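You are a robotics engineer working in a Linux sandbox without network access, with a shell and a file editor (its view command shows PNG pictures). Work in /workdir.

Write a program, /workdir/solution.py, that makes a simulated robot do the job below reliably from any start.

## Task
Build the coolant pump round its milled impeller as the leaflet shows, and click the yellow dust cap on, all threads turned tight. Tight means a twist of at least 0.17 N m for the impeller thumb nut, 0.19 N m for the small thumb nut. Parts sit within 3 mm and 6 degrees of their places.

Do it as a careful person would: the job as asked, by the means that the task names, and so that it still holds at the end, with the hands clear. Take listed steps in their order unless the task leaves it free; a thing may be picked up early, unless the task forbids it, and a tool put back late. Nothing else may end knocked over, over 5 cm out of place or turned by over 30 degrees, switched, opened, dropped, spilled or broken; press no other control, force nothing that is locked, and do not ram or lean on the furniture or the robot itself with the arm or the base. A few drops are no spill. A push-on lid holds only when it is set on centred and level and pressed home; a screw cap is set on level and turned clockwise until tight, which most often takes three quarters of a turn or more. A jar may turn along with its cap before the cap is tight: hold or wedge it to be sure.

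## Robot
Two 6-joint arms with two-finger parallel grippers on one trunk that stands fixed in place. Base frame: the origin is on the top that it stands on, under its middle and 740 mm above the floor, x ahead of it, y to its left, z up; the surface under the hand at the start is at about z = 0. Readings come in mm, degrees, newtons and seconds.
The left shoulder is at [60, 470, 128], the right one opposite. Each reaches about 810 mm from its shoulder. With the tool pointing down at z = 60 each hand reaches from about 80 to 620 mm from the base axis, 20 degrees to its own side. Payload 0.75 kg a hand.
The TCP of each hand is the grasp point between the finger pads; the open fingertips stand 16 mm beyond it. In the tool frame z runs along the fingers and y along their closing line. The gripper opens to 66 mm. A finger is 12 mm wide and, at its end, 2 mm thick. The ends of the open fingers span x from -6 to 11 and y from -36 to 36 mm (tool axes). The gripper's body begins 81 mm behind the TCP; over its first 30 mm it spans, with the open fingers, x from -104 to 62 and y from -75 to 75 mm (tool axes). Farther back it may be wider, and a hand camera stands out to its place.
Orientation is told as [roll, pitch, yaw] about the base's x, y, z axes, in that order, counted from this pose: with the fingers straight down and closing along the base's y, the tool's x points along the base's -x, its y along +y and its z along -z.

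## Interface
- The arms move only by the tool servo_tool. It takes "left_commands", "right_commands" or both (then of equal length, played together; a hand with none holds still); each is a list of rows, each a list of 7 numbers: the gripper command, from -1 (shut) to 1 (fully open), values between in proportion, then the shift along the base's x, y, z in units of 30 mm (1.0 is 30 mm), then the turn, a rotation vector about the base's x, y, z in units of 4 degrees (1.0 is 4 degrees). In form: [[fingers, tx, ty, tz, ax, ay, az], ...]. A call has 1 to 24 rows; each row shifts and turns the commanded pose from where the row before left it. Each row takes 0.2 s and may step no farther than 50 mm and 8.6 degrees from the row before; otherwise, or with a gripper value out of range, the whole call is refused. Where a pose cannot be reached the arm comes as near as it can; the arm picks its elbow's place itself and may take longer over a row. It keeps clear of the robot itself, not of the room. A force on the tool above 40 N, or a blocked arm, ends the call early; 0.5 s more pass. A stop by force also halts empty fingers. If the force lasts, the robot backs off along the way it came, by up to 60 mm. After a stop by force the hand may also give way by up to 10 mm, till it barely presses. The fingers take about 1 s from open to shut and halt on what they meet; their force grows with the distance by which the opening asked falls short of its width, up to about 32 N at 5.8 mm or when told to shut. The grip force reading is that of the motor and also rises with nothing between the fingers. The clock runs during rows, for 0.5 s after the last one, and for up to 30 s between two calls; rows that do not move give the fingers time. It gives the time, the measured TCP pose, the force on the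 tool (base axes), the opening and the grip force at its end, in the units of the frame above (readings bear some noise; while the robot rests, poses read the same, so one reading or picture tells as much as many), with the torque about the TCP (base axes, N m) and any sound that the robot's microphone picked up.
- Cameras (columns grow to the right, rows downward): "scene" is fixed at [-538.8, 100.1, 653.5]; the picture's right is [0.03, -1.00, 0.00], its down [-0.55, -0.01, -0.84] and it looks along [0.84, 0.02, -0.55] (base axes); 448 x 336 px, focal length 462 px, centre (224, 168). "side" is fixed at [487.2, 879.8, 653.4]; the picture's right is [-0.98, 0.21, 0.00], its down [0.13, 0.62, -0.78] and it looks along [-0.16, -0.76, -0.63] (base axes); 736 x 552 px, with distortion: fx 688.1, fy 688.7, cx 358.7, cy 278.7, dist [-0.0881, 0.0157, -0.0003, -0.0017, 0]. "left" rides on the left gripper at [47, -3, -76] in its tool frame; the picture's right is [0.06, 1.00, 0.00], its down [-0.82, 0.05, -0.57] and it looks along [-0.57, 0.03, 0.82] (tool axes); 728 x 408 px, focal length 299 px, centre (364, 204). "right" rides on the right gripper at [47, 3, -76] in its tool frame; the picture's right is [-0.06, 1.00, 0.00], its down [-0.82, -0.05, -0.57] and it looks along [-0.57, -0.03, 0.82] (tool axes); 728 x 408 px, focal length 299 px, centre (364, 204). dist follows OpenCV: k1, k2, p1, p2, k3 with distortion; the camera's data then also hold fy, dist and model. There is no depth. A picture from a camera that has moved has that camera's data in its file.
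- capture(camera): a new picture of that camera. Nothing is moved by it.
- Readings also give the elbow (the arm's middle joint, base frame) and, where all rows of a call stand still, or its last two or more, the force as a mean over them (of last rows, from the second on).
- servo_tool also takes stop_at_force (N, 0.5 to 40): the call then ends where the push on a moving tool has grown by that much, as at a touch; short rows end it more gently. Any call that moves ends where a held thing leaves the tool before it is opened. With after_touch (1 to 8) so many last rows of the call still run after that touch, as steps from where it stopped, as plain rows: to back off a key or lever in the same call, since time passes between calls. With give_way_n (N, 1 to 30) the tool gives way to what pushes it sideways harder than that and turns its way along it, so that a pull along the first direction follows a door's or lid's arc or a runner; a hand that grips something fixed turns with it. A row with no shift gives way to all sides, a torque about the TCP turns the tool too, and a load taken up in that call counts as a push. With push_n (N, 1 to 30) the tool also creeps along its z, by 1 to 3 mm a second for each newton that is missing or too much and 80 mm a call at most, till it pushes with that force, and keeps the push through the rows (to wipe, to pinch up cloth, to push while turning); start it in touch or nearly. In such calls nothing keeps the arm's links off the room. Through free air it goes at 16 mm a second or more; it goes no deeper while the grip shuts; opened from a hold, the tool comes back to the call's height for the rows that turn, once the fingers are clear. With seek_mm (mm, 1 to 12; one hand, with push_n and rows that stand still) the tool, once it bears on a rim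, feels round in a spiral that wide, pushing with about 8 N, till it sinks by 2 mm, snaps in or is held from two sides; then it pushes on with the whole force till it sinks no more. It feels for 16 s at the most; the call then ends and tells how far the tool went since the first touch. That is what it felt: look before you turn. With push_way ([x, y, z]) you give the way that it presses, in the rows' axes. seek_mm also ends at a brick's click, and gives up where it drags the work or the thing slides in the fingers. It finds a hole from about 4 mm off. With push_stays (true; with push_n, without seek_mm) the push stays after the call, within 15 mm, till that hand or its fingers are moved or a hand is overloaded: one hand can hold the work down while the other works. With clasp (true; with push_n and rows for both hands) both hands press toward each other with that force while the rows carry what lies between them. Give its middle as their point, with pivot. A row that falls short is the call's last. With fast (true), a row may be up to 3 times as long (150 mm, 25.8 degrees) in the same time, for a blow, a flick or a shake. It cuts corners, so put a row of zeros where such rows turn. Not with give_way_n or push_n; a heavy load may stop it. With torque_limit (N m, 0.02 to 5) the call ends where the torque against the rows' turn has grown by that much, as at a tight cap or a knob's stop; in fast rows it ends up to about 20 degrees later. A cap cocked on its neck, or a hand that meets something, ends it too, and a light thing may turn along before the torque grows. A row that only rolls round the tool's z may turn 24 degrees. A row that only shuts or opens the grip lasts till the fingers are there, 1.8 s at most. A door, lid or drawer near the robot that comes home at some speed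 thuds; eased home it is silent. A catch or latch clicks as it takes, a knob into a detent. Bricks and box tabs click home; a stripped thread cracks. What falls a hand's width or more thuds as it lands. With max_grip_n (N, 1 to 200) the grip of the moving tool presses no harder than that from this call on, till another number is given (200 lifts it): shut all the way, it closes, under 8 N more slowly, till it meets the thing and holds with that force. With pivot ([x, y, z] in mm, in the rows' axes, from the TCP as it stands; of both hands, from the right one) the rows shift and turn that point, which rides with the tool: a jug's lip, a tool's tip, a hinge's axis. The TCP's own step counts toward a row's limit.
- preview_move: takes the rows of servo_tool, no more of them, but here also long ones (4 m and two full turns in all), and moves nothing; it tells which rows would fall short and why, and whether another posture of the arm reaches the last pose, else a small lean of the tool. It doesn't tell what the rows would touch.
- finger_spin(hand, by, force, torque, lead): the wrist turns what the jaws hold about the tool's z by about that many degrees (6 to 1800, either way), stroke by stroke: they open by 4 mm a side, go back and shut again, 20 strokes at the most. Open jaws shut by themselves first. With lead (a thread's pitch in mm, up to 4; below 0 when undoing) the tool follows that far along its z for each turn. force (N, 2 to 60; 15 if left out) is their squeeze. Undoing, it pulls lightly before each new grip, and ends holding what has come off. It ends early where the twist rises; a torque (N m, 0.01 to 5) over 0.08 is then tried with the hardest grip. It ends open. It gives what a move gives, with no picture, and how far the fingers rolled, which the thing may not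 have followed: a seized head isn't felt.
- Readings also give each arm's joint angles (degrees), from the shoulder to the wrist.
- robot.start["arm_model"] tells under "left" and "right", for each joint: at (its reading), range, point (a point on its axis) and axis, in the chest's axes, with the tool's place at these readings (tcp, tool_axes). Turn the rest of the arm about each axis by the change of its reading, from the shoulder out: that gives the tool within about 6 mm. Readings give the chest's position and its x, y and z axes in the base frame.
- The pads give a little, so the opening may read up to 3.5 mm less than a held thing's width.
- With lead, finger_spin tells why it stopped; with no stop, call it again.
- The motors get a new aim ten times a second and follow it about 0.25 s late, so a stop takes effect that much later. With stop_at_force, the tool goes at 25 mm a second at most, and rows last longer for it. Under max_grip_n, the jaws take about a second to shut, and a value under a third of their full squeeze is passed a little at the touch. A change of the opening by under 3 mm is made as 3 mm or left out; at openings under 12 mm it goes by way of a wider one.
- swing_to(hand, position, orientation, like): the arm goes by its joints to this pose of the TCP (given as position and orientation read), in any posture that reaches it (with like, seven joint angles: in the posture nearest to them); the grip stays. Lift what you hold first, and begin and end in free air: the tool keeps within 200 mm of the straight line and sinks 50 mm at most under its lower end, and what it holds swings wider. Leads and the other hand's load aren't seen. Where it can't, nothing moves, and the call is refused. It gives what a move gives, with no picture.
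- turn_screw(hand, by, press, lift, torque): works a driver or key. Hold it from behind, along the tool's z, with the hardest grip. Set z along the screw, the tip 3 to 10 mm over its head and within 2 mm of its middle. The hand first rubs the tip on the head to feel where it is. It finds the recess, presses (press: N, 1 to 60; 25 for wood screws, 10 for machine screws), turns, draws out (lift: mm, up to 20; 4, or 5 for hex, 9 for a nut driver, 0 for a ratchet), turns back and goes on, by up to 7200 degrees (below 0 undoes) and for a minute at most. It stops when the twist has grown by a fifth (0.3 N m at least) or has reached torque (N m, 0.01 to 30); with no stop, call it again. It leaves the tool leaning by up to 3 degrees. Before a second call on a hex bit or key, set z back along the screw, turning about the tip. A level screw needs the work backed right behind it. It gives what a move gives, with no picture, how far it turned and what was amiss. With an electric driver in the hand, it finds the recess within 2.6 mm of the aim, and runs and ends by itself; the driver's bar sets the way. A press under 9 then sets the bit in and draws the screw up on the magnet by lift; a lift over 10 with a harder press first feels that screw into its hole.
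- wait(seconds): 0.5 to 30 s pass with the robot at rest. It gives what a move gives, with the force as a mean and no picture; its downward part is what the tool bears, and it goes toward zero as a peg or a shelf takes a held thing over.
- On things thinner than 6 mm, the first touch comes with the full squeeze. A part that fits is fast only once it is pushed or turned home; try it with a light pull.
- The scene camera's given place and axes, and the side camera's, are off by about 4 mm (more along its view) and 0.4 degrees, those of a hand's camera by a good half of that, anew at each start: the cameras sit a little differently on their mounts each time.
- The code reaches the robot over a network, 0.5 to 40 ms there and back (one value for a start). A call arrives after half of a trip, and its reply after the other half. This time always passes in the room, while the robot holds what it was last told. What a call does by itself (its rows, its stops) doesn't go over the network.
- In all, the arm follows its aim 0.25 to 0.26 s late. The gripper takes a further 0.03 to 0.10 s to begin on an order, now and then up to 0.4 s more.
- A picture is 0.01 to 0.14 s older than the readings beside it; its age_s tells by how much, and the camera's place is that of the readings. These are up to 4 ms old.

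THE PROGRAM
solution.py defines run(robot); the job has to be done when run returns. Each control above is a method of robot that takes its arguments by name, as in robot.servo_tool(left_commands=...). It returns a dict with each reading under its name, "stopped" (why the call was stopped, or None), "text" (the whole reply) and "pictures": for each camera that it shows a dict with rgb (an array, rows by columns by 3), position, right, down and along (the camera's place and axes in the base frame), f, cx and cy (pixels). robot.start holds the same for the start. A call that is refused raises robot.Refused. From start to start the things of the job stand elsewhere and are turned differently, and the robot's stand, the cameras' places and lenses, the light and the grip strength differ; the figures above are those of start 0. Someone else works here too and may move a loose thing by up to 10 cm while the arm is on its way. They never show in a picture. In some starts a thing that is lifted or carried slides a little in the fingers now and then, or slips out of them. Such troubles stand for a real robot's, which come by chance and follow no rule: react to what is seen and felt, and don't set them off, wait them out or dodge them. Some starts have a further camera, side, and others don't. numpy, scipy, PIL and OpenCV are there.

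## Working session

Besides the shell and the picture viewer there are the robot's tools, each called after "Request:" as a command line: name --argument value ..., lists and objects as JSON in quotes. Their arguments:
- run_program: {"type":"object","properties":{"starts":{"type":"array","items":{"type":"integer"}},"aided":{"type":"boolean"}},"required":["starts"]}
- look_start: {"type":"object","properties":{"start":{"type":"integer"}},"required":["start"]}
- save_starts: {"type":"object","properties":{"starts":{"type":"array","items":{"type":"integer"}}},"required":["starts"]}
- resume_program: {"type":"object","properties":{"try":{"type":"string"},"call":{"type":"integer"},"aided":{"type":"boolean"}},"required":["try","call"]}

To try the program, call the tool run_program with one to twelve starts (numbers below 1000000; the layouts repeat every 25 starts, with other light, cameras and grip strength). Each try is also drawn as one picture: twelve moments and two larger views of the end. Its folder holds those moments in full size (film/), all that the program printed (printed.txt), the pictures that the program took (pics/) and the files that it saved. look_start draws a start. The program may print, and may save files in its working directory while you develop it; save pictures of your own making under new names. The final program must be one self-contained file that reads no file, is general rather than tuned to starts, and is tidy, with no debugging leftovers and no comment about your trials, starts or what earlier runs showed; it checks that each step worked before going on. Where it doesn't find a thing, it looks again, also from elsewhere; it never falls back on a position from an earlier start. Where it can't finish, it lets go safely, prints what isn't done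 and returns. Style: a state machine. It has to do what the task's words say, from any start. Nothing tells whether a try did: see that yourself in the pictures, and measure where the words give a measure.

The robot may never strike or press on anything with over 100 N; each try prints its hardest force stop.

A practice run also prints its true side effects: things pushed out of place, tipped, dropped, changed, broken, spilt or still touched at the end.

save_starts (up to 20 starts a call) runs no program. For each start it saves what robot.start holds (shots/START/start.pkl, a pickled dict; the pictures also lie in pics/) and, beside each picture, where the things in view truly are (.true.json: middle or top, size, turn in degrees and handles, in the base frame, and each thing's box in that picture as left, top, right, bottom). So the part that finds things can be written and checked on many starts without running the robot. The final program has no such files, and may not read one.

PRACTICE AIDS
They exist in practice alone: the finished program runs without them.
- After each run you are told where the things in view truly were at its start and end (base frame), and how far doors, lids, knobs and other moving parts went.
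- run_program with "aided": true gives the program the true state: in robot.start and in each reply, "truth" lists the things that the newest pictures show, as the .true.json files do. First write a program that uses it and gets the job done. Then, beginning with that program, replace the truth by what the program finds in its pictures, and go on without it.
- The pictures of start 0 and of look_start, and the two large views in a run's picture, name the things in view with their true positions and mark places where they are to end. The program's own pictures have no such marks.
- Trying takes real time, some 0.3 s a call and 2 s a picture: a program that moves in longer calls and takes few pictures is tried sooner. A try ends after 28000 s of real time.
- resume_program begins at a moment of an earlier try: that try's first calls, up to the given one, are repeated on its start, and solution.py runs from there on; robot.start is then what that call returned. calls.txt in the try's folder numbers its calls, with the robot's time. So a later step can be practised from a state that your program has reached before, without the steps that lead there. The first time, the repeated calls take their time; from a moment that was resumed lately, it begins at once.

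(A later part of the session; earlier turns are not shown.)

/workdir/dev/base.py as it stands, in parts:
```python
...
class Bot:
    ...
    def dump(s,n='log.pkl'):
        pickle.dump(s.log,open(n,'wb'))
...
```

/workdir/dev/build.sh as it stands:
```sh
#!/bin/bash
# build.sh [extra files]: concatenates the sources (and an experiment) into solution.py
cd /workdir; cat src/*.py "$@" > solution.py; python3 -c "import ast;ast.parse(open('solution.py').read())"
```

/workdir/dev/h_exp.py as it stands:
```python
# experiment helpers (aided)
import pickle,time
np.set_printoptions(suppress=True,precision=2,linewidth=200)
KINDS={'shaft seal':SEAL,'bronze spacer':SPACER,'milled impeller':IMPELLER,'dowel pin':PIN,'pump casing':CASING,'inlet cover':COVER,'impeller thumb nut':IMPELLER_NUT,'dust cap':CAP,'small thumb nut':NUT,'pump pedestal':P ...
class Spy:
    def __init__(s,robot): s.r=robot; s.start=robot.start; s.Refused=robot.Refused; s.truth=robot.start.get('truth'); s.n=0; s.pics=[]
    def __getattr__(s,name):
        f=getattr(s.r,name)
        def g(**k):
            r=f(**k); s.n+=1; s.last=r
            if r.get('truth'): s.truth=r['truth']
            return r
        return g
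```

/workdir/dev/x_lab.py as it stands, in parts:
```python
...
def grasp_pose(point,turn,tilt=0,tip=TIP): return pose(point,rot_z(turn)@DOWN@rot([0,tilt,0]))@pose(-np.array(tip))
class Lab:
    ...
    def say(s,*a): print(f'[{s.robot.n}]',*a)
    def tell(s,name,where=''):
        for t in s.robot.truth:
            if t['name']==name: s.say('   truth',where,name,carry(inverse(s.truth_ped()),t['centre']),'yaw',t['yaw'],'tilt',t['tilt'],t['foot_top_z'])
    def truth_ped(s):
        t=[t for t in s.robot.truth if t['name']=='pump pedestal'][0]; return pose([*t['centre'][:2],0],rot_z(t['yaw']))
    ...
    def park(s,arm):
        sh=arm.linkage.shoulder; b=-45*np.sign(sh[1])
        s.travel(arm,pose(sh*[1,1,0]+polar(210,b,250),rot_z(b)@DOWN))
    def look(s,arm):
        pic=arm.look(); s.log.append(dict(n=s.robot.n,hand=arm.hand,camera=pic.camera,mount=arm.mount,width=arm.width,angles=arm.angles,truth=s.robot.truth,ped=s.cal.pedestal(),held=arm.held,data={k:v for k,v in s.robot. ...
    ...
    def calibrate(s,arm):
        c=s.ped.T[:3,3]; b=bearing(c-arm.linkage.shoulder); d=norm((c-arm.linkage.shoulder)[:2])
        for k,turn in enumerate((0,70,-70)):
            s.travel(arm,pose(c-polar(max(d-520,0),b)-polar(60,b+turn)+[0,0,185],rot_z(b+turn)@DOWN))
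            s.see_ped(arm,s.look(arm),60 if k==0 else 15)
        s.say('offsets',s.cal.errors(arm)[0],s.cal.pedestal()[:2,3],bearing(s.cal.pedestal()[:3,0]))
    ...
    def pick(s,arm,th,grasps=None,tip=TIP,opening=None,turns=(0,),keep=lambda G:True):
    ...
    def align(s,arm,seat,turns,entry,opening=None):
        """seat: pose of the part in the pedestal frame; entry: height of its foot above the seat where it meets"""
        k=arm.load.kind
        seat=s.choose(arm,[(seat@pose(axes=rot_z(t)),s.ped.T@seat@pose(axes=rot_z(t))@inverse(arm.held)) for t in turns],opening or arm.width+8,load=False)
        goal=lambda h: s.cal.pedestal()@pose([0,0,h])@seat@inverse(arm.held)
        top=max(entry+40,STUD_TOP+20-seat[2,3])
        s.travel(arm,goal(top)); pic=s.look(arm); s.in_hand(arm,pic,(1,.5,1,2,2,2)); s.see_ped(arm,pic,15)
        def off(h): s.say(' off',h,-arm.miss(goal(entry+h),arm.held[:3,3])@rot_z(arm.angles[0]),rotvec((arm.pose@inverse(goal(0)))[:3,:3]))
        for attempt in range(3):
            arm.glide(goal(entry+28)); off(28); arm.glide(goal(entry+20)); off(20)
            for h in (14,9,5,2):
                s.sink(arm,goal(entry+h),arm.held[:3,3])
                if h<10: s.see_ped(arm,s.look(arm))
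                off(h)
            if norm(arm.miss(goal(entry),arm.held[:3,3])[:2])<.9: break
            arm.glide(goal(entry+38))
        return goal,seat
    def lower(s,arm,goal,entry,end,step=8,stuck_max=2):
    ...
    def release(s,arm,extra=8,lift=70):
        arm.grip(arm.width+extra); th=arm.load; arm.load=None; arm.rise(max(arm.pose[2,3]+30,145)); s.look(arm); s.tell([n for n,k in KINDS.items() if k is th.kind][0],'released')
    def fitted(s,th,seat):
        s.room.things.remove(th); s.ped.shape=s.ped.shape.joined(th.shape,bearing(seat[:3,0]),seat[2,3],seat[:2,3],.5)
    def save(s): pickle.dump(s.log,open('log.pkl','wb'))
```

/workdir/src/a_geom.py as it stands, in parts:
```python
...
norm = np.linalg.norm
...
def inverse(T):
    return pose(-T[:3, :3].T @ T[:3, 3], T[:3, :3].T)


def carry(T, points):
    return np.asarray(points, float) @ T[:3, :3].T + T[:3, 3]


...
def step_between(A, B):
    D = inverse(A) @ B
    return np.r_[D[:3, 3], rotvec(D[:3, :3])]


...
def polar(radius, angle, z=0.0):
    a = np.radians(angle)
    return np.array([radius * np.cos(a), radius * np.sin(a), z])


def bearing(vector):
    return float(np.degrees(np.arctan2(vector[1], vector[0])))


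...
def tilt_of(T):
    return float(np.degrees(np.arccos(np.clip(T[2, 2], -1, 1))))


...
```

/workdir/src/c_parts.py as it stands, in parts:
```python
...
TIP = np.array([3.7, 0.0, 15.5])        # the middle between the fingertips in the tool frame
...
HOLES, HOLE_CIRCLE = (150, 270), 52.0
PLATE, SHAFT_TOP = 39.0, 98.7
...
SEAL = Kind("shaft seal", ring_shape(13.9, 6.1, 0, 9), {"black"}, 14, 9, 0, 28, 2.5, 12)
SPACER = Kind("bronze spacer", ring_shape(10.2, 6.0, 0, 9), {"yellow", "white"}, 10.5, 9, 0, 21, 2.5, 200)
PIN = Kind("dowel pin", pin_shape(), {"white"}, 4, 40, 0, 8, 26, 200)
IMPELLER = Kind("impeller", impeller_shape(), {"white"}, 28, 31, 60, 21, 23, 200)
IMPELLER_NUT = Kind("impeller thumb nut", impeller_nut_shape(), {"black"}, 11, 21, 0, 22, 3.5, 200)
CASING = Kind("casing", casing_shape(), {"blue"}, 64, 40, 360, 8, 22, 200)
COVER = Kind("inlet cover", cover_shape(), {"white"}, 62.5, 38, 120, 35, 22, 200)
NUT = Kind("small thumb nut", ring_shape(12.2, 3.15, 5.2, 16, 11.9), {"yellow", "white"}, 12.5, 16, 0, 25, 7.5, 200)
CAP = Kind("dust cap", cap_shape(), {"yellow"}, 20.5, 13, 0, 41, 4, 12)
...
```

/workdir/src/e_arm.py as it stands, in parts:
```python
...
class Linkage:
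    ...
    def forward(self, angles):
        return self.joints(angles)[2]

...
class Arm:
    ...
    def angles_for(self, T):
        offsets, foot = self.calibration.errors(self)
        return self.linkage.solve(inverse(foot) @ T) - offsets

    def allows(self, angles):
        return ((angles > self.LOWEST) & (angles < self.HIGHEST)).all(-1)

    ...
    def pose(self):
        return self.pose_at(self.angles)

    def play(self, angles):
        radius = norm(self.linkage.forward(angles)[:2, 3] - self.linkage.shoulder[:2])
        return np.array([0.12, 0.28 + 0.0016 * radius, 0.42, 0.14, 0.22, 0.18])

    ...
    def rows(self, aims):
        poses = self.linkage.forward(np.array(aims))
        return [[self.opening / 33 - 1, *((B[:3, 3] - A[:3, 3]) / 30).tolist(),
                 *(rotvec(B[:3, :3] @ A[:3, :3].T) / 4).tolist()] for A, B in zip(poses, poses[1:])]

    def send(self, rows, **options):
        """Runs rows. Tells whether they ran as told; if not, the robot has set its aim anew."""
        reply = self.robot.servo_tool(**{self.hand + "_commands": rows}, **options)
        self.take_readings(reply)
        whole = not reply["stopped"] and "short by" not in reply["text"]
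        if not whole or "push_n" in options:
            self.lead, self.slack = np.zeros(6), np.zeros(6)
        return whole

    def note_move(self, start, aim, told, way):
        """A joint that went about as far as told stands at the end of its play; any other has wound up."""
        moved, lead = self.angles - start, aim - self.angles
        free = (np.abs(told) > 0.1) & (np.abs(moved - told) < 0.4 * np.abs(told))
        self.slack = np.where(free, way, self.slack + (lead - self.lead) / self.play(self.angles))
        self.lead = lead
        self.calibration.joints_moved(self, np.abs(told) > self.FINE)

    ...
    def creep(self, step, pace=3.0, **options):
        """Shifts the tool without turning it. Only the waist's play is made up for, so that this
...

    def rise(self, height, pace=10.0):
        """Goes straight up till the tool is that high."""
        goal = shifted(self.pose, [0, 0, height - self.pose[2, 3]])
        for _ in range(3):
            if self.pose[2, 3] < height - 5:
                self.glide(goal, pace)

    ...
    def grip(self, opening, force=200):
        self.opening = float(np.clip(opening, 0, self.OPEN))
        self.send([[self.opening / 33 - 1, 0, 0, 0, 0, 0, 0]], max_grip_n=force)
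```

```bash
cd /workdir; cat >> dev/h_exp.py <<'EOF'
class _P(pickle.Pickler):
    def persistent_id(s,o):
        if isinstance(o,Spy): return ('robot',)
        if isinstance(o,Kind): return ('kind',o.name)
        if isinstance(o,type) and globals().get(o.__name__) is o and o.__module__==__name__: return ('class',o.__name__)
class _U(pickle.Unpickler):
    def persistent_load(s,p):
        if p[0]=='robot': return s.robot
        if p[0]=='kind': return [k for k in globals().values() if isinstance(k,Kind) and k.name==p[1]][0]
        return globals()[p[1]]
def checkpoint(robot,name,obj):
    with open(f'ck_{name}.pkl','wb') as f: _P(f).dump((robot.n,robot.truth,obj))
    print(f'== checkpoint {name} at call {robot.n}')
def restore(robot,path):
    u=_U(open(path,'rb')); u.robot=spy=Spy(robot); spy.n,spy.truth,obj=u.load(); return obj
EOF
python3 - <<'EOF'
import re
p='/workdir/src/e_arm.py'; s=open(p).read()
s=s.replace('''            self.lead, self.slack = np.zeros(6), np.zeros(6)
        return whole
''','''            self.lead, self.slack = np.zeros(6), self.slack - self.lead / self.play(self.angles)
        return whole
''')
s=s.replace('''    def rise(self''','''    def relax(self):
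        """Sets the aims to the middle of the joints' play, so that the tool neither presses nor creeps."""
        aim = self.angles + self.lead
        ease = aim - self.slack * self.play(self.angles)
        pieces = int(norm(step_between(*self.linkage.forward(np.array([aim, ease])))) / 8) + 1
        if self.send(self.rows(np.linspace(aim, ease, pieces + 1))):
            self.lead, self.slack = ease - self.angles, np.zeros(6)

    def twist(self, by, pace=23.0, **options):
        """Turns the last joint alone; clockwise from above is positive."""
        aim, turn = self.angles + self.lead, np.array([0, 0, 0, 0, 0, by])
        if not self.send(self.rows(np.linspace(aim, aim + turn, int(abs(by) / pace) + 2)), **options):
            return False
        self.note_move(aim - self.lead, aim + turn, turn, np.sign(turn))
        return True

    @property
    def torque(self):
        """The twist with which the hand's load resists a clockwise turn."""
        return -float(np.dot(self.reply[self.hand + "_wrist_torque"], self.linkage.forward(self.angles)[:3, 2]))

    def rise(self''')
open(p,'w').write(s)
EOF
cat > dev/x_two.py <<'EOF'
CASING.grip_z=29
name=lambda k:[n for n,q in KINDS.items() if q is k][0]
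def put(L,arm,th,seat,turns,entry,end=-6,**o):
    goal,seat=L.align(arm,seat,turns,entry)
    L.lower(arm,goal,entry,end,**o); L.look(arm); L.tell(name(th.kind)); return seat
def screw(L,arm,th,seat,pitch):
    k=th.kind; tip=TIP*[0,1,1]
    def show(tag): L.say(tag,'tip',carry(inverse(L.ped.T@seat),carry(arm.pose,tip)),'tilt',round(180-tilt_of(arm.pose),1),'j6',arm.angles[5].round(1),'w',arm.width,'F',arm.force,'Tq %.3f'%arm.torque,'slack',arm.slack,(arm.reply['stopped'] or '')[:50],[l for l in arm.reply['text'].split('\n') if 'sound' in l])
    def tr():
        L.look(arm); c=carry(L.ped.T@seat,[0,0,8]); t=min([t for t in L.robot.truth if t['name']==name(k)],key=lambda t:norm(t['centre']-c)); L.say('    truth',t['foot_top_z'],t['yaw'],'ped',L.truth_ped()[:2,3],bearing(L.truth_ped()[:3,0]))
    show('start'); print('lead',arm.lead); foot=carry(inverse(L.ped.T@seat),(arm.pose@arm.held)[:3,3])[2]
    by=140-arm.angles[5]; arm.twist(by,torque_limit=.12); show('first'); foot-=by/360*pitch
    arm.relax(); show('relax'); print('lead',arm.lead); arm.load=None
    for n in range(20):
        arm.grip(k.width+9); arm.twist(-135-arm.angles[5])
        m=carry(L.ped.T@seat,[0,0,max(foot,0)+k.grip_z])-carry(arm.pose,tip)
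        if norm(m)>1.5: show(' back'); arm.creep(m); arm.relax()
        arm.grip(0); show('shut')
        ok=arm.twist(270,torque_limit=.12); show('turn'); tr(); foot-=.75*pitch
        if not ok: break
    checkpoint(L.robot,'snug%d'%L.robot.n,L)
    for n in range(14):
        if arm.angles[5]>165: break
        arm.twist(2); L.say('more',arm.angles[5].round(1),arm.lead[5].round(2),'Tq %.3f'%arm.torque,arm.width,[l for l in arm.reply['text'].split('\n') if 'sound' in l])
        if arm.torque>.3: break
    tr(); arm.relax(); arm.load=th; L.release(arm); L.fitted(th,seat)
def s_first(L,left,right):
    L.park(right); L.calibrate(left)
    for kind,z in ((SEAL,40),(SPACER,49)):
        th=L.th[kind][0]; L.pick(left,th); seat=put(L,left,th,pose([0,0,z]),range(0,360,10),SHAFT_TOP-z,step=20,stuck_max=1); L.release(left); L.fitted(th,seat)
    L.park(left); L.calibrate(right)
    for th,a in zip(L.th[PIN],HOLES):
        L.pick(right,th); seat=put(L,right,th,pose(polar(HOLE_CIRCLE,a,26)),range(0,360,10),14,-8); L.release(right); L.fitted(th,seat)
    L.park(right)
    th=L.th[IMPELLER][0]; L.pick(left,th,turns=range(0,60,5)); seat=put(L,left,th,pose([0,0,58]),range(30,390,60),SHAFT_TOP-58,step=5); L.release(left); L.fitted(th,seat)
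    L.park(left)
    th=L.th[IMPELLER_NUT][0]; L.pick(right,th,tip=TIP*[0,1,1]); put(L,right,th,pose([0,0,89]),range(0,360,10),SHAFT_TOP-89,stuck_max=1)
def s_spin(L,left,right):
    screw(L,right,right.load,pose([0,0,89]),1.25); L.park(right)
def s_casepick(L,left,right):
    th=L.th[CASING][0]; grasps=[grasp_pose(polar(34,a,CASING.grip_z),a+t) for a in range(0,360,60) for t in(90,-90)]
    ok=lambda G:abs(left.angles_for(L.ped.T@pose([0,0,60])@G)[5])<120 and left.allows(left.angles_for(L.ped.T@pose([0,0,120])@G))
    L.pick(left,th,grasps,turns=range(0,360,5),keep=ok,opening=28)
def s_casing(L,left,right):
    th=left.load; seat=put(L,left,th,pose([0,0,40]),[0],61,step=6); L.release(left,5); L.fitted(th,seat); L.park(left)
def s_cover(L,left,right):
    th=L.th[COVER][0]; L.pick(right,th,turns=range(0,120,5)); seat=put(L,right,th,pose([0,0,80]),[0,120,240],21,step=5); L.release(right); L.fitted(th,seat)
def s_nut(L,left,right):
    th=L.th[NUT][1]; L.pick(right,th,tip=TIP*[0,1,1]); seat=put(L,right,th,pose(polar(53,90,88)),range(0,360,10),13,stuck_max=1); screw(L,right,th,seat,1.)
def s_cap(L,left,right):
    th=L.th[CAP][0]; L.pick(right,th); seat=put(L,right,th,pose([0,0,107]),range(0,360,10),11,stuck_max=3); print(right.reply['text']); L.release(right)
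STAGES=[s_first,s_spin,s_casepick,s_casing,s_cover,s_nut,s_cap]
def run(robot):
    L=restore(robot,FROM) if FROM else Lab(robot); L.log=[]
    try:
        for st in STAGES[FIRST:]:
            st(L,L.arms['left'],L.arms['right']); log,L.log=L.log,[]; checkpoint(L.robot,st.__name__,L); L.log=log
    finally: L.save()
EOF
echo "FROM,FIRST=None,0" > dev/x_cfg.py
sed -i 's/<.9: break/<1.15: break/' dev/x_lab.py
dev/build.sh dev/h_exp.py dev/x_lab.py dev/x_two.py dev/x_cfg.py; python3 tmp/fake.py 14 2>&1 | tail -30
```

```text
[233]   lower 3 [-0.   0.  -3.3] [-0.3 -0.3  0.6] 20 
[234]   lower 3 [ 0.   0.  -6.3] [-0.3 -0.3  0.6] 20 
[235]    truth  impeller thumb nut [  2.12 181.73  11.  ] yaw -36.0 tilt 0 [0.0, 21.0]
== checkpoint s_first at call 235
[235] start tip [-0.45  0.39 -1.45] tilt 4.7 j6 -5.0 w 20 F [-0.3 -0.3  0.6] Tq -0.015 slack [ 1.  1.  1.  1. -1. -1.]  []
lead [-0. -0.  0. -0. -0.  0.]
Traceback (most recent call last):
  File "/workdir/tmp/fake.py", line 22, in <module>
    import os; os.chdir('/workdir/tmp'); S.run(Fake(int(sys.argv[1])))
                                         ~~~~~^^^^^^^^^^^^^^^^^^^^^^^^
  File "/workdir/solution.py", line 1108, in run
    st(L,L.arms['left'],L.arms['right']); log,L.log=L.log,[]; checkpoint(L.robot,st.__name__,L); L.log=log
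    ~~^^^^^^^^^^^^^^^^^^^^^^^^^^^^^^^^^^
  File "/workdir/solution.py", line 1090, in s_spin
    screw(L,right,right.load,pose([0,0,89]),1.25); L.park(right)
    ~~~~~^^^^^^^^^^^^^^^^^^^^^^^^^^^^^^^^^^^^^^^^
  File "/workdir/solution.py", line 1063, in screw
    by=140-arm.angles[5]; arm.twist(by,torque_limit=.12); show('first'); foot-=by/360*pitch
                          ~~~~~~~~~^^^^^^^^^^^^^^^^^^^^^
  File "/workdir/solution.py", line 822, in twist
    if not self.send(self.rows(np.linspace(aim, aim + turn, int(abs(by) / pace) + 2)), **options):
           ~~~~~~~~~^^^^^^^^^^^^^^^^^^^^^^^^^^^^^^^^^^^^^^^^^^^^^^^^^^^^^^^^^^^^^^^^^^^^^^^^^^^^^
  File "/workdir/solution.py", line 743, in send
    reply = self.robot.servo_tool(**{self.hand + "_commands": rows}, **options)
  File "/workdir/solution.py", line 917, in g
    r=f(**k); s.n+=1; s.last=r
  File "/workdir/tmp/fake.py", line 16, in servo_tool
    assert np.linalg.norm(row[1:4])*30<=50 and np.linalg.norm(row[4:])*4<=8.6 and abs(row[0])<=1,row
           ^^^^^^^^^^^^^^^^^^^^^^^^^^^^^^^^^^^^^^^^^^^^^^^^^^^^^^^^^^^^^^^^^^^^^^^^^^^^^^^^^^^^^
AssertionError: [-1.0, 0.0, 0.0, 0.0, -0.15559661393852922, 0.3906627410100688, -5.161073098632104]
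```

```bash
cd /workdir; sed -i 's/and np.linalg.norm(row\[4:\])\*4<=8.6 and/and np.linalg.norm(row[4:])*4<=(24 if np.linalg.norm(row[1:4])<1e-6 and np.linalg.norm(np.cross(row[4:],r.as_matrix()[:,2]))<.03*np.linalg.norm(row[4:]) else 8.6) and/' tmp/fake.py; python3 tmp/fake.py 14 2>&1 | tail -5
```

```text
[705]   lower 3 [ 0.  0. -6.] [-0.3 -0.3  0.6] 20 
[706]    truth  dust cap [323.15 116.67   7.  ] yaw 148.0 tilt 0 [0.0, 13.0]

[709]    truth released dust cap [323.15 116.67   7.  ] yaw 148.0 tilt 0 [0.0, 13.0]
== checkpoint s_cap at call 709
```

Request:
run_program --starts '[14]' --aided true

```text
start 14: the program crashed; ended at 523 s after 491 calls; force stops 0; side effects: none; picture: runs/013_start14/film.png
truly, at the start (base frame, mm): shaft seal middle [84.0, 21.0, 5.0], turned 111.0 degrees; bronze spacer middle [107.0, 183.0, 5.0], turned 159.0 degrees; milled impeller middle [330.0, 192.0, 16.0], turned 78.0 degrees; dowel pin middle [7.0, -196.0, 24.0], turned -100.0 degrees; dowel pin middle [-2.0, -245.0, 24.0], turned -100.0 degrees; pump casing middle [436.0, 81.0, 20.0], turned -7.0 degrees; inlet cover middle [181.0, -279.0, 19.0], turned 166.0 degrees; impeller thumb nut middle [332.0, -151.0, 11.0], turned -36.0 degrees; dust cap middle [59.0, -332.0, 7.0], turned 148.0 degrees; small thumb nut middle [236.0, 247.0, 8.0], turned 94.0 degrees; small thumb nut middle [-89.0, -153.0, 8.0], turned -49.0 degrees; small thumb nut middle [-106.0, -360.0, 8.0], turned 151.0 degrees; pump pedestal middle [205.0, -21.0, 51.0], turned -135.0 degrees; leaflet middle [573.0, -198.0, 133.0], turned -135.0 degrees; dowel holder middle [2.0, -220.0, 10.0], turned -100.0 degrees
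truly, at the end (base frame, mm): shaft seal middle [205.0, -23.0, 44.0], turned -7.0 degrees; bronze spacer middle [205.0, -23.0, 53.0], turned 143.0 degrees; milled impeller middle [205.0, -23.0, 73.0], turned 42.0 degrees; dowel pin middle [255.0, -11.0, 46.0], turned -126.0 degrees; dowel pin middle [169.0, 15.0, 46.0], turned -137.0 degrees; pump casing middle [204.0, -24.0, 60.0], turned -136.0 degrees; inlet cover middle [213.0, -32.0, 99.0], turned -137.0 degrees; impeller thumb nut middle [205.0, -23.0, 99.0], turned -34.0 degrees; dust cap middle [59.0, -332.0, 7.0], turned 148.0 degrees; small thumb nut middle [236.0, 247.0, 8.0], turned 94.0 degrees; small thumb nut middle [242.0, -61.0, 99.0], turned 89.0 degrees; small thumb nut middle [-106.0, -360.0, 8.0], turned 151.0 degrees; dowel holder middle [2.0, -221.0, 10.0], turned -98.0 degrees; pump pedestal middle [205.0, -23.0, 51.0], turned -136.0 degrees
1] tilt 1.7 j6 -60.0 w 0.0 F [ 1.3 -0.9 -1.2] Tq -0.067 slack [ -6.4   -0.01   1.49   0.94  10.45 -17.84] stopped in row 4 (right hand): the held thing left []
[462]     truth [91.0, 107.0] 89.0 ped [205. -23.] -136.0
== checkpoint snug462 at call 462
[463] more -58.3 0.31 Tq 0.025 0.0 []
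[464] more -56.4 0.4 Tq 0.046 0.0 []
[465] more -54.3 0.28 Tq -0.006 0.0 []
[466] more -52.3 0.32 Tq 0.106 0.0 []
[467] more -50.4 0.33 Tq 0.015 0.0 []
[468] more -48.3 0.25 Tq -0.006 0.0 []
[469] more -46.3 0.23 Tq 0.053 0.0 []
[470] more -44.0 -0.03 Tq 0.012 0.0 []
[471] more -42.0 -0.04 Tq 0.043 0.0 []
[472] more -39.9 -0.1 Tq -0.039 0.0 []
[473] more -38.2 0.15 Tq 0.063 0.0 []
[474] more -36.5 0.47 Tq 0.055 0.0 []
[475] more -34.3 0.27 Tq -0.027 0.0 []
[476] more -32.1 0.05 Tq 0.012 0.0 []
[477]     truth [91.0, 107.0] 89.0 ped [205. -23.] -136.0
[481]    truth released small thumb nut [-209.86 -172.69    8.  ] yaw 94.0 tilt 0 [0.0, 16.0]
[481]    truth released small thumb nut [-0.22 53.04 99.  ] yaw 89.0 tilt 0 [91.0, 107.0]
[481]    truth released small thumb nut [457.81  26.38   8.  ] yaw 151.0 tilt 0 [0.0, 16.0]
== checkpoint s_nut at call 481
[481]  choose gap 12.5 [ 91.37 -26.3  159.08  -0.54  46.62 -14.23]
[483]  spot dust cap share 0.74 [-0.13 -0.79  2.57 -0.02 -0.09  0.  ]
[486]  spot dust cap share 0.76 [ 0.06  0.02 -0.14 -0.02 -0.05 -0.  ]
[487]   sink 12 [  3.06   0.8  -19.09   0.17   0.05  -0.37]
[488]   sink 5.5 [  3.16   0.82 -25.49   0.17   0.05  -0.37]
[489]   sink 2.5 [  3.55   0.92 -28.39   0.17   0.15  -0.37]
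[490]   sink 0.3 [  3.75   0.97 -30.5    0.17   0.15  -0.37]
Traceback (most recent call last):
  File "solution.py", line 1108, in run
    st(L,L.arms['left'],L.arms['right']); log,L.log=L.log,[]; checkpoint(L.robot,st.__name__,L); L.log=log
    ~~^^^^^^^^^^^^^^^^^^^^^^^^^^^^^^^^^^
  File "solution.py", line 1102, in s_cap
    th=L.th[CAP][0]; L.pick(right,th); seat=put(L,right,th,pose([0,0,107]),range(0,360,10),11,stuck_max=3); print(right.reply['text']); L.release(right)
                     ~~~~~~^^^^^^^^^^
  File "solution.py", line 1015, in pick
    arm.grip(0,k.squeeze); assert arm.width>3; s.say(' gripped',arm.width,arm.reply[arm.hand+'_grasp_force'],arm.force)
                                  ^^^^^^^^^^^
AssertionError
```

```bash
cd /workdir; awk '/checkpoint s_first/{f=1} f' runs/013_start14/printed.txt | cut -c1-215 | head -150
```

```text
== checkpoint s_first at call 245
[245] start tip [0.55 0.02 8.03] tilt 2.2 j6 -4.1 w 21.2 F [ 1.3  5.8 15.9] Tq -0.025 slack [-0.62  1.13  2.45 -8.83 -3.2  -0.54]  []
lead [ 0.24  1.12 -0.18 -0.96 -0.75 -0.06]
[246] first tip [-0.23  0.04  4.21] tilt 0.1 j6 140.2 w 20.6 F [ -3.8 -10.7  -0.8] Tq 0.068 slack [-8.29  0.8   2.07  6.78 -1.04  1.  ]  []
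[247] relax tip [-0.28  0.14  4.36] tilt 1.0 j6 141.1 w 20.6 F [ -2.1 -14.   -8. ] Tq -0.070 slack [0. 0. 0. 0. 0. 0.]  []
lead [-0.14 -0.39 -0.62  1.33 -0.75 -1.35]
[249]  back tip [ 1.19 -3.91 11.5 ] tilt 0.9 j6 -135.3 w 30.7 F [ -3.9 -15.7  -4.4] Tq -0.020 slack [  5.79  -0.05   3.47 -10.43  -8.25  -1.  ]  []
[252] shut tip [-1.81  0.08 18.49] tilt 2.0 j6 -137.3 w 20.6 F [ -5.8 -13.   -0.6] Tq 0.008 slack [0. 0. 0. 0. 0. 0.]  []
[253] turn tip [-0.65 -0.92 16.96] tilt 1.1 j6 132.4 w 20.6 F [ -5.9 -13.5  -0.5] Tq 0.035 slack [-3.38  1.12 -5.1   3.64 10.97  1.  ]  []
[254]     truth [95.0, 116.0] -15.0 ped [205. -21.] -135.0
[256]  back tip [-2.23  2.31 18.31] tilt 2.1 j6 -134.2 w 31.6 F [ -4.7 -16.   -5.1] Tq -0.021 slack [ 1.99 -0.06  0.18  0.65 -1.08 -1.  ]  []
[259] shut tip [-3.52  0.81 11.88] tilt 1.6 j6 -135.3 w 20.6 F [ -2.4 -10.1   0.2] Tq 0.023 slack [0. 0. 0. 0. 0. 0.]  []
[260] turn tip [-0.75 -0.38  8.64] tilt 0.7 j6 134.3 w 20.6 F [ -6.6 -19.2  -0.8] Tq 0.011 slack [-5.    1.07 -5.74  5.05 11.06  1.  ]  []
[261]     truth [94.0, 115.0] 71.0 ped [205. -21.] -135.0
[263]  back tip [-3.41  0.55 12.89] tilt 1.8 j6 -134.6 w 31.6 F [-0.8 -1.9  2.5] Tq -0.036 slack [ 1.14  0.19 -0.24 -2.63  0.61 -1.  ]  []
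[266] shut tip [-1.21 -0.19  7.69] tilt 1.8 j6 -135.2 w 20.6 F [ -4.7 -16.9  -0.4] Tq -0.022 slack [0. 0. 0. 0. 0. 0.]  []
[267] turn tip [-0.76 -0.73  6.04] tilt 0.8 j6 134.8 w 20.6 F [ -3.9 -15.5   0.3] Tq 0.011 slack [-3.66  0.73 -3.63  5.64  8.32  1.  ]  []
[268]     truth [93.0, 114.0] 161.0 ped [205. -21.] -135.0
[270]  back tip [-1.16 -0.46  8.2 ] tilt 1.9 j6 -134.8 w 31.6 F [-2.2 -6.6  0.3] Tq 0.006 slack [ 0.97  0.36 -1.23 -2.1   2.66 -1.  ]  []
[273] shut tip [-1.96  0.18  7.6 ] tilt 1.9 j6 -136.1 w 20.6 F [ 1.2 -2.3  4.7] Tq -0.010 slack [0. 0. 0. 0. 0. 0.]  []
[274] turn tip [-0.7  -0.92  5.18] tilt 1.6 j6 133.5 w 20.6 F [-1.2 -4.4  0.1] Tq -0.003 slack [-2.61  0.42 -2.79  1.93  5.9   1.  ]  []
[275]     truth [92.0, 113.0] -108.0 ped [205. -21.] -135.0
[277]  back tip [-1.48 -2.46  9.22] tilt 2.5 j6 -134.6 w 31.6 F [-1.9 -8.  -0.5] Tq 0.008 slack [-0.25  0.33 -0.64 -4.66  2.06 -1.  ]  []
[280] shut tip [ 0.12 -0.86  4.63] tilt 2.3 j6 -135.9 w 20.6 F [-2.  -9.6  0.5] Tq -0.001 slack [0. 0. 0. 0. 0. 0.]  []
[281] turn tip [-0.15  0.58  3.4 ] tilt 1.6 j6 133.9 w 20.6 F [ -3.3 -14.7   1.1] Tq -0.010 slack [-1.26  0.22 -1.42  5.12  2.97  1.  ]  []
[282]     truth [91.0, 112.0] -19.0 ped [205. -21.] -135.0
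[285] shut tip [ 0.22 -0.8   4.85] tilt 2.5 j6 -135.3 w 20.6 F [ -2.9 -10.5   0.6] Tq -0.030 slack [ 1.78  0.15 -0.67 -2.06  1.39 -1.  ]  []
[286] turn tip [-0.19  0.42  3.8 ] tilt 1.6 j6 134.1 w 20.6 F [ -3.9 -10.4   0.1] Tq 0.082 slack [-0.41  0.27 -1.57  4.61  3.45  1.  ]  []
[287]     truth [90.0, 111.0] 70.0 ped [205. -21.] -135.0
[289]  back tip [ 1.05 -2.02  4.76] tilt 2.8 j6 -134.3 w 30.7 F [ -4.1 -13.9  -4.6] Tq -0.007 slack [ 1.32  0.3  -1.27 -4.1   2.64 -1.  ]  []
[292] shut tip [-0.71 -0.46  6.28] tilt 3.0 j6 -135.8 w 20.6 F [-2.3 -6.7  1.6] Tq 0.018 slack [0. 0. 0. 0. 0. 0.]  []
[293] turn tip [-0.54 -0.42  5.23] tilt 2.3 j6 134.0 w 20.6 F [ -5.3 -15.9  -0.4] Tq 0.017 slack [-2.97  0.13 -0.92  5.63  2.12  1.  ]  []
[294]     truth [90.0, 111.0] 160.0 ped [205. -21.] -135.0
[296]  back tip [-0.11 -1.42  4.68] tilt 3.2 j6 -134.6 w 30.4 F [ -4.6 -11.9  -4.4] Tq -0.007 slack [-0.31  0.13 -1.25 -1.53  2.92 -1.  ]  []
[299] shut tip [-1.64  0.09  5.08] tilt 3.1 j6 -135.0 w 20.6 F [1.9 4.6 5.1] Tq -0.008 slack [0. 0. 0. 0. 0. 0.]  []
[300] turn tip [ 0.71 -1.23  3.45] tilt 2.7 j6 52.0 w 20.9 F [-2.3 -3.6  0. ] Tq -0.165 slack [ 0.65  0.55 -1.56  1.24  7.99 -1.49] stopped in row 10 (right hand): the torque grew by []
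[301]     truth [89.0, 110.0] -31.0 ped [205. -21.] -135.0
== checkpoint snug301 at call 301
[302] more 52.7 1.26 Tq 0.141 20.6 []
[303] more 54.3 1.65 Tq 0.146 20.6 []
[304] more 56.0 1.94 Tq 0.186 20.6 []
[305] more 58.3 1.72 Tq 0.242 20.6 []
[306] more 60.2 1.75 Tq 0.284 20.6 []
[307] more 61.9 2.06 Tq 0.311 20.6 []
[308]     truth [89.0, 110.0] -32.0 ped [205. -21.] -135.0
[312]    truth released impeller thumb nut [-0.  0. 99.] yaw -32.0 tilt 0 [89.0, 110.0]
== checkpoint s_spin at call 313
[313]  choose gap 100.0 [-42.5   42.52  59.63   0.68  78.75  -1.47]
[315]  spot casing share 0.92 [ 2.19 -1.46 -0.92  0.05 -0.1  -0.08]
[315]  choose gap 100.0 [-42.49  43.23  58.5    0.68  79.18  -1.39]
[317]  spot casing share 0.91 [-0.41  0.22 -0.24 -0.02 -0.05  0.01]
[320]  spot casing share 0.87 [-0.12 -0.23  0.22 -0.06 -0.07  0.05]
[321]   sink 14 [ 0.98 -0.36 -0.3   0.09  0.12  0.04]
[322]   sink 6.5 [-0.06 -0.58  1.01  0.08  0.12  0.03]
[323]   sink 2.5 [-0.48  0.38 -0.6   0.09  0.02  0.02]
[324]   sink 0.3 [-0.2   0.42  0.11  0.09  0.01  0.01]
[325]  gripped 7.8 22.3 [ 5.1 -5.1  8.5]
[326]  held share 0.87 grip at [  3.45 -33.65  15.43] axis [ 0.15 -0.09] step [ 0.22  0.28 -0.08 -0.01 -0.04  0.16] w 7.8
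[330]  held share 0.87 grip at [  3.14 -33.61  15.71] axis [ 0.1  -0.58] step [ 0.39  0.1  -0.28  0.44 -0.21  0.56] w 7.8
[330]    truth lifted pump casing [-235.47   91.22   61.  ] yaw -6.0 tilt 1 [40.0, 83.0]
== checkpoint s_casepick at call 330
[330]  choose gap -0.8 [-73.92  43.46  50.24   0.83  87.79  96.38]
[332] travel False 44.5639239006032 time: 364.8
left_position: [207.7, -48.8, 173.7]
left_orientation: [-4.1, -0.7, -170.0]
left_ft_force: [-3.3, 10.7, -5.7]
left_wrist_torque: [-0.4, -0.18, 0.1]
left_width: 7.8
left_grasp_force: 21.9
l
[333]  held share 0.83 grip at [  3.12 -33.7   15.9 ] axis [ 0.04 -0.65] step [-0.04 -0.04 -0.19  0.1   0.02  0.11] w 7.8
[333]  ped share 0.82 n 53 surprise 5.1 [ 0.49  0.42 -0.33 -0.26 -0.43  0.01]
[334]  off 28 [ -3.38  -5.64 -19.95] [ 1.87  0.66 -0.56]
[335]  off 20 [ -3.43  -6.69 -19.4 ] [ 1.46  0.09 -1.01]
[336]  off 14 [ 0.9  -1.09 -4.08] [ 0.09 -0.25 -0.94]
[338]  off 9 [0.68 0.18 0.17] [ 0.12 -0.27 -0.98]
[340]  off 5 [-0.75  0.52 -8.18] [ 1.02 -0.06 -0.95]
[342]  off 2 [-0.72  0.56 -5.24] [ 0.98 -0.09 -0.95]
[343]   lower 3 [ 0.4   0.42 57.33] [  6.8 -23.2   3.3] 7.8 
[344]   lower 3 [-0.05  0.4  51.25] [  8.5 -25.2   2.7] 7.8 
[345]   lower 6 [ 0.12  0.28 43.31] [  7.5 -23.9   1.8] 7.8 
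[346]   lower 6 [-0.24  0.43 33.78] [  8.4 -30.3   1.1] 7.8 
[347]   lower 6 [-0.79  0.14 26.04] [  9.8 -32.1   0.7] 7.8 
[348]   lower 6 [-0.91  0.13 21.44] [  9.6 -31.8   0.8] 7.8 
[349]   lower 6 [-1.12  0.17 16.58] [  9.1 -30.5  -0.2] 7.8 
[350]   lower 6 [-1.42  0.34 11.57] [  9.6 -31.6   0.2] 7.8 
[351]   lower 6 [-1.54  0.29  5.92] [ 10.  -31.8  -0.2] 7.8 
[352]   lower 3 [-1.2   0.09  2.86] [  9.  -30.1  -0.6] 7.8 
[353]   lower 3 [-1.2   0.09  2.86] [  7.5 -25.6  -0.7] 7.8 
[354]   lower 3 [-1.25  0.33  0.41] [  7.5 -26.5   0.3] 7.8 
[355]   lower 3 [-1.18  0.41 -0.1 ] [  7.8 -26.    2.4] 7.8 
[356]   lower 3 [-1.03  0.41 -0.26] [  7.1 -24.2   4.1] 7.8 
[357]    truth  pump casing [ 1.41  0.   60.  ] yaw -135.0 tilt 0 [40.0, 80.0]
[360]    truth released pump casing [ 1.41  0.   60.  ] yaw -135.0 tilt 0 [40.0, 80.0]
== checkpoint s_casing at call 361
[361]  choose gap 89.8 [ 58.35 -10.87 141.58  -0.38  48.97  -5.3 ]
[363]  spot inlet cover share 0.84 [ -1.87 -11.46  -0.69   0.3    0.13  -0.19]
[363]  choose gap 99.3 [ 58.78  -8.67 139.46  -0.38  48.89  -4.67]
[365]  spot inlet cover share 0.86 [ 0.05  0.05  0.21  0.22  0.05 -0.03]
[368]  spot inlet cover share 0.84 [ 0.28 -0.02  0.2   0.1   0.12  0.02]
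[369]   sink 19 [-0.33 -0.63  0.27 -0.26 -0.11 -0.05]
[370]   sink 9.0 [-0.01 -0.44 -0.83 -0.34 -0.1  -0.02]
[371]   sink 2.5 [-0.17 -0.09  0.78 -0.32 -0.    0.1 ]
[372]   sink 0.3 [ 0.71  0.21  0.18 -0.32 -0.1   0.1 ]
[373]  gripped 33.6 22.4 [-0.2  0.5  7.1]
[374]  held share 0.83 grip at [ 2.75 -0.02 14.48] axis [-0.45  0.24] step [-0.09 -0.08  0.12  0.18  0.08 -0.09] w 33.6
[376]  held share 0.74 grip at [ 2.8   0.01 14.24] axis [-0.05  0.45] step [-0.07 -0.09  0.24 -0.33  0.3   0.01] w 33.6
[376]    truth lifted inlet cover [197.99 165.46  67.  ] yaw 166.0 tilt 0 [48.0, 87.0]
[376]  choose gap 10.1 [ 72.4   24.65  76.29  -0.16  78.97 -49.69]
[378]  held share 0.70 grip at [ 2.94 -0.06 14.14] axis [0.27 0.36] step [-0.03  0.03  0.1  -0.34 -0.    0.08] w 33.6
[378]  ped share 0.78 n 34 surprise 6.5 [-0.94 -0.35 -0.76  0.22  0.12  0.08]
[379]  off 28 [  0.56  -0.09 -12.76] [-0.88  0.63  0.14]
[380]  off 20 [-0.64 -0.97 -9.64] [-1.14  0.47 -0.27]
[381]  off 14 [-0.59 -0.12 -3.55] [-1.14  0.47 -0.27]
[383]  off 9 [-0.8   0.36  1.59] [-1.17  0.51 -0.23]
[385]  off 5 [0.85 0.31 3.67] [-0.73  0.35 -0.24]
[387]  off 2 [0.46 0.35 0.31] [-0.57  0.31 -0.25]
[388]   lower 3 [ 0.07  0.39 19.98] [ 3.9 12.3  2.9] 33.6 
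[389]   lower 3 [ 0.38  0.04 19.32] [ 3.2 12.   4.5] 33.6 
[390]   lower 3 [-0.51  0.01 14.93] [ 3.1 11.8  3.4] 33.6 
[391]   lower 5 [-0.87 -0.18 10.13] [ 4.1 11.5  2.3] 33.6 
[392]   lower 5 [-0.22 -0.04  7.81] [2.2 7.8 2.3] 33.6 
[393]   lower 4.813727169917172 [-0.75 -0.12  4.12] [1.6 8.5 2.8] 33.6 
[394]   lower 3 [-0.26 -0.42  2.31] [2.1 7.  4. ] 33.6 
[395]   lower 3 [ 0.12 -0.29  0.8 ] [2.4 6.2 3.6] 33.6 
[396]   lower 3 [-0.35 -0.3  -0.1 ] [ 2.5 11.6 13.5] 33.6 
[397]   lower 3 [-0.21 -0.34 -0.11] [ 2.8 11.1 15. ] 33.6 
[398]    truth  inlet cover [ 0.71 12.02 99.  ] yaw -135.0 tilt 0 [80.0, 118.0]
[403]    truth released inlet cover [ 0.71 12.02 99.  ] yaw -135.0 tilt 0 [80.0, 118.0]
== checkpoint s_cover at call 403
[403]  choose gap 49.3 [115.86  10.63 117.67  -0.65  51.05  -2.61]
[405]  spot small thumb nut share 0.80 [ 0.05  2.9   1.21  0.02  0.11 -0.  ]
[408]  spot small thumb nut share 0.82 [ 0.23 -0.06  0.59  0.04  0.1   0.  ]
[409]   sink 11.5 [-1.06 -0.57 -0.07 -0.06  0.02  0.16]
[410]   sink 5.25 [ 0.06 -0.07 -1.12 -0.05  0.02  0.17]
[411]   sink 2.5 [ 0.59  0.47  0.53 -0.14  0.02  0.18]
[412]   sink 0.3 [ 0.83  0.46  0.03 -0.14  0.12  0.18]
[413]  gripped 23.5 22.1 [-1.8  0.6  9.8]
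[414]  held share 0.80 grip at [-0.2   0.05 15.61] axis [ 0.73 -0.15] step [-0.15 -0.05 -0.04 -0.07  0.86  0.  ] w 23.5
[416]  held share 0.75 grip at [-0.32  0.03 15.7 ] axis [ 1.24 -0.18] step [-0.17  0.07 -0.1   0.1   0.5  -0.  ] w 23.5
[416]    truth lifted small thumb nut [-211.42 -167.58    8.  ] yaw 94.0 tilt 0 [0.0, 16.0]
[416]    truth lifted small thumb nut [ 299.81 -114.55   55.  ] yaw -49.0 tilt 1 [47.0, 63.0]
[416]    truth lifted small thumb nut [459.62  19.8    8.  ] yaw 151.0 tilt 0 [0.0, 16.0]
[416]  choose gap 10.2 [ 66.86  20.41  84.08  -1.75  75.46 -64.79]
[418]  held share 0.78 grip at [-0.53  0.04 16.  ] axis [ 1.29 -0.25] step [-0.21  0.04 -0.3  -0.05  0.07  0.  ] w 23.5
[418]  ped share 0.64 n 99 surprise 5.8 [-0.48  0.72 -0.06  0.15  0.35 -0.21]
[419]  off 28 [ 0.73  0.32 -0.01] [ 0.11 -0.1   0.17]
[420]  off 20 [0.53 0.82 0.11] [-0.01  0.33 -0.06]
[421]  off 14 [ 0.87 -0.77  0.61] [ 0.07  0.39 -0.28]
[423]  off 9 [-0.45 -0.53 -0.27] [ 0.07  0.43 -0.29]
```

View /workdir/runs/013_start14/film.png

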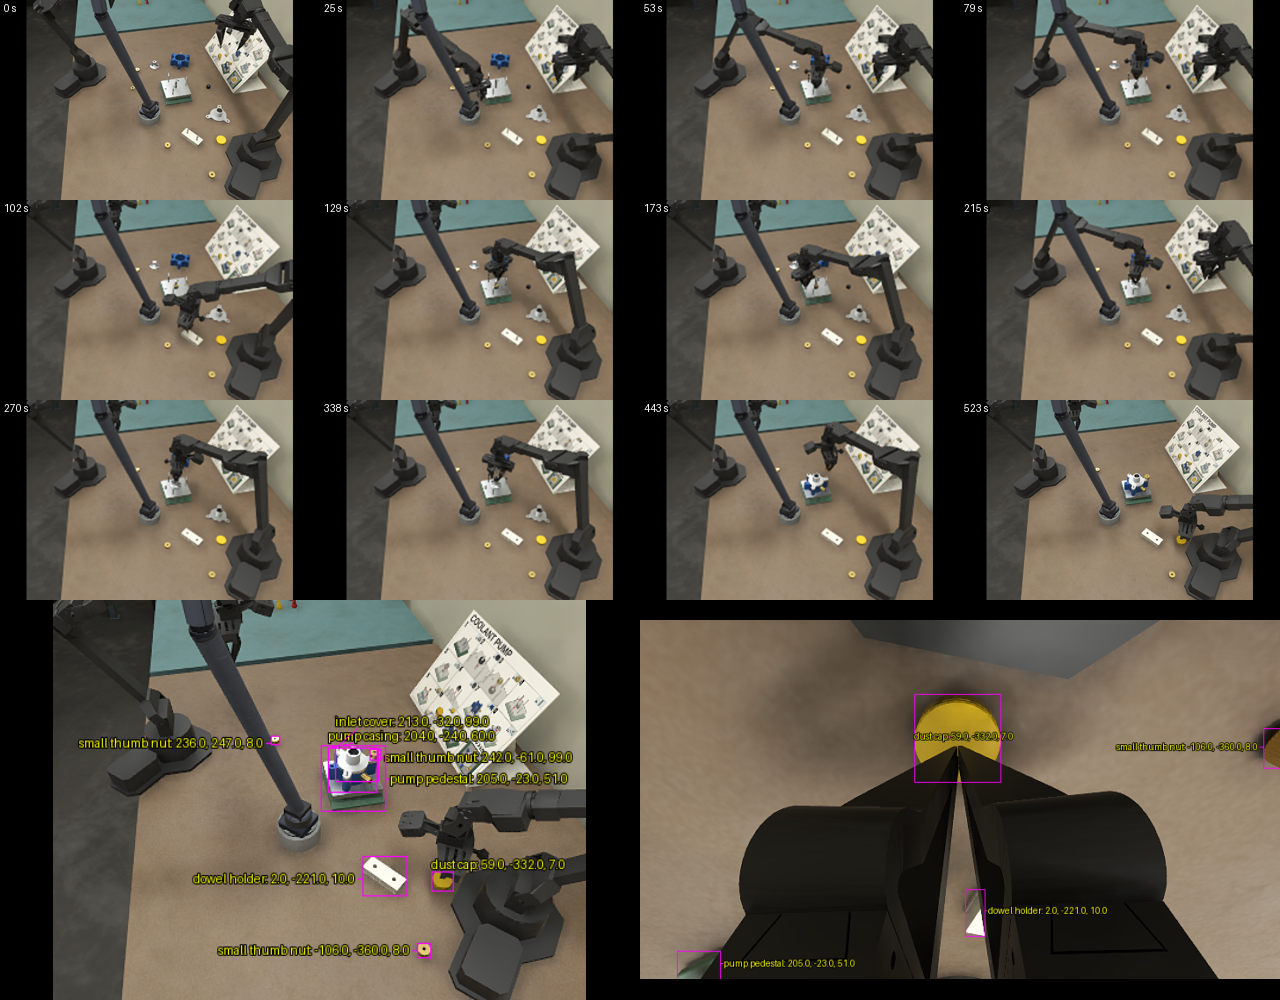

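```bash
cd /workdir; awk '/checkpoint s_first/{f=1} f' runs/013_start14/printed.txt | cut -c1-235 | sed -n 151,200p; python3 - <<'EOF'
import pickle
L=pickle.load(open('/workdir/runs/013_start14/log.pkl','rb'))
print(len(L))
EOF
sed -n 325,340p runs/013_start14/calls.txt;  sed -n 480,491p runs/013_start14/calls.txt
```

```text
[425]  off 5 [-0.27 -0.41  0.26] [-0.03  0.37 -0.48]
[427]  off 2 [-0.16  0.87  0.18] [-0.1   0.31 -0.39]
[428]   lower 3 [ 0.37  0.3  12.06] [1.4 3.6 6.7] 23.5 
[429]   lower 3 [0.25 0.02 9.76] [0.8 2.  5.1] 23.5 
[430]   lower 3 [-0.04 -0.55  6.36] [ 0.9  2.8 12.7] 23.5 
[431]   lower 3.3627264769389598 [ 0.09 -0.53  6.26] [ 1.8  5.2 17.6] 23.5 
[432]    truth  small thumb nut [-211.42 -167.58    8.  ] yaw 94.0 tilt 0 [0.0, 16.0]
[432]    truth  small thumb nut [  0.    53.74 102.  ] yaw -36.0 tilt 0 [94.0, 110.0]
[432]    truth  small thumb nut [459.62  19.8    8.  ] yaw 151.0 tilt 0 [0.0, 16.0]
[432] start tip [ 1.    0.12 14.27] tilt 1.4 j6 -64.3 w 23.5 F [ 1.8  5.2 17.6] Tq 0.017 slack [-0.47  1.24  1.73  1.1  -2.97 -0.94]  []
lead [-0.03  1.03  1.26  0.45 -3.13  1.07]
[433] first tip [-0.54  0.41 12.19] tilt 0.5 j6 138.9 w 23.5 F [ 2.2  6.6 15.7] Tq 0.020 slack [ 0.93  1.4   0.17 -4.34  1.63  1.  ]  []
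[434] relax tip [-0.48  0.46 12.21] tilt 0.3 j6 139.5 w 23.5 F [3.  7.8 7.3] Tq -0.031 slack [0. 0. 0. 0. 0. 0.]  []
lead [ 0.15 -0.01  0.22  0.04 -2.07  1.35]
[436]  back tip [-1.33  1.96  9.4 ] tilt 1.1 j6 -134.5 w 34.5 F [ 2.2  5.7 -0.9] Tq 0.050 slack [ 0.31  0.07 -1.23 -2.28  2.63 -1.  ]  []
[439] shut tip [-0.72 -0.91  7.74] tilt 0.6 j6 -135.1 w 23.5 F [ 5.4 14.1  0.8] Tq -0.009 slack [0. 0. 0. 0. 0. 0.]  []
[440] turn tip [ 1.32 -0.58  7.64] tilt 0.6 j6 133.9 w 23.5 F [2.2 5.4 0.1] Tq 0.070 slack [ 1.42  0.06 -0.29  1.43  0.62  1.  ]  []
[441]     truth [93.0, 109.0] -146.0 ped [205. -21.] -135.0
[443]  back tip [ 0.81 -1.65  7.94] tilt 0.3 j6 -133.8 w 33.6 F [3.8 9.7 1.8] Tq -0.008 slack [ 0.85  0.1  -0.33  1.13 -0.53 -1.  ]  []
[446] shut tip [ 0.06 -0.08 10.84] tilt 0.6 j6 -134.9 w 23.5 F [0.8 6.4 0.2] Tq -0.028 slack [0. 0. 0. 0. 0. 0.]  []
[447] turn tip [ 0.14  0.06 10.34] tilt 0.9 j6 134.4 w 23.5 F [ 7.1 18.   3.4] Tq 0.002 slack [ 0.16  0.16 -0.82 -0.12  2.15  1.  ]  []
[448]     truth [92.0, 108.0] -55.0 ped [205. -21.] -135.0
[450]  back tip [ 2.47 -0.96 10.12] tilt 0.8 j6 -134.1 w 34.5 F [ 5.6 11.4  2.1] Tq -0.044 slack [-0.19  0.15 -0.99  2.53  0.85 -1.  ]  []
[453] shut tip [-1.77 -2.59  6.39] tilt 1.1 j6 -135.2 w 23.5 F [ 5.1 12.  -1.3] Tq 0.046 slack [0. 0. 0. 0. 0. 0.]  []
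[454] turn tip [ 3.59 -4.2   7.12] tilt 1.0 j6 134.1 w 23.5 F [4.3 6.6 1.8] Tq 0.118 slack [ 4.16  0.05  0.17  2.05 -3.64  1.  ]  []
[455]     truth [91.0, 107.0] 35.0 ped [205. -23.] -136.0
[457]  back tip [ 0.42 -5.66  6.77] tilt 0.4 j6 -134.8 w 33.6 F [-1.1 -3.7 -5.8] Tq 0.028 slack [ 5.53  0.29 -0.8  -3.11 -3.61 -1.  ]  []
[460] shut tip [ 4.19  1.56 17.48] tilt 1.5 j6 -136.3 w 23.2 F [ 3.1 10.5 -0.4] Tq -0.028 slack [0. 0. 0. 0. 0. 0.]  []
[461] turn tip [14.86  3.83 17.41] tilt 1.7 j6 -60.0 w 0.0 F [ 1.3 -0.9 -1.2] Tq -0.067 slack [ -6.4   -0.01   1.49   0.94  10.45 -17.84] stopped in row 4 (right hand): the held thing left []
[462]     truth [91.0, 107.0] 89.0 ped [205. -23.] -136.0
== checkpoint snug462 at call 462
[463] more -58.3 0.31 Tq 0.025 0.0 []
[464] more -56.4 0.4 Tq 0.046 0.0 []
[465] more -54.3 0.28 Tq -0.006 0.0 []
[466] more -52.3 0.32 Tq 0.106 0.0 []
[467] more -50.4 0.33 Tq 0.015 0.0 []
[468] more -48.3 0.25 Tq -0.006 0.0 []
[469] more -46.3 0.23 Tq 0.053 0.0 []
[470] more -44.0 -0.03 Tq 0.012 0.0 []
[471] more -42.0 -0.04 Tq 0.043 0.0 []
[472] more -39.9 -0.1 Tq -0.039 0.0 []
[473] more -38.2 0.15 Tq 0.063 0.0 []
[474] more -36.5 0.47 Tq 0.055 0.0 []
[475] more -34.3 0.27 Tq -0.027 0.0 []
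[476] more -32.1 0.05 Tq 0.012 0.0 []
[477]     truth [91.0, 107.0] 89.0 ped [205. -23.] -136.0
[481]    truth released small thumb nut [-209.86 -172.69    8.  ] yaw 94.0 tilt 0 [0.0, 16.0]
[481]    truth released small thumb nut [-0.22 53.04 99.  ] yaw 89.0 tilt 0 [91.0, 107.0]
[481]    truth released small thumb nut [457.81  26.38   8.  ] yaw 151.0 tilt 0 [0.0, 16.0]
== checkpoint s_nut at call 481
118
325 354.6 s servo_tool
326 354.6 s capture
327 356.7 s servo_tool
328 357.6 s servo_tool
329 358.6 s servo_tool
330 358.6 s capture
331 363.5 s servo_tool
332 364.8 s servo_tool
333 364.8 s capture
334 365.7 s servo_tool
335 366.6 s servo_tool
336 367.8 s servo_tool
337 368.6 s servo_tool
338 368.6 s capture
339 369.6 s servo_tool
340 369.6 s capture
480 509.6 s servo_tool
481 509.6 s capture
482 512.5 s servo_tool
483 512.5 s capture
484 513.9 s servo_tool
485 515.4 s servo_tool
486 515.4 s capture
487 516.2 s servo_tool
488 517.0 s servo_tool
489 518.3 s servo_tool
490 519.4 s servo_tool
491 522.6 s servo_tool
```

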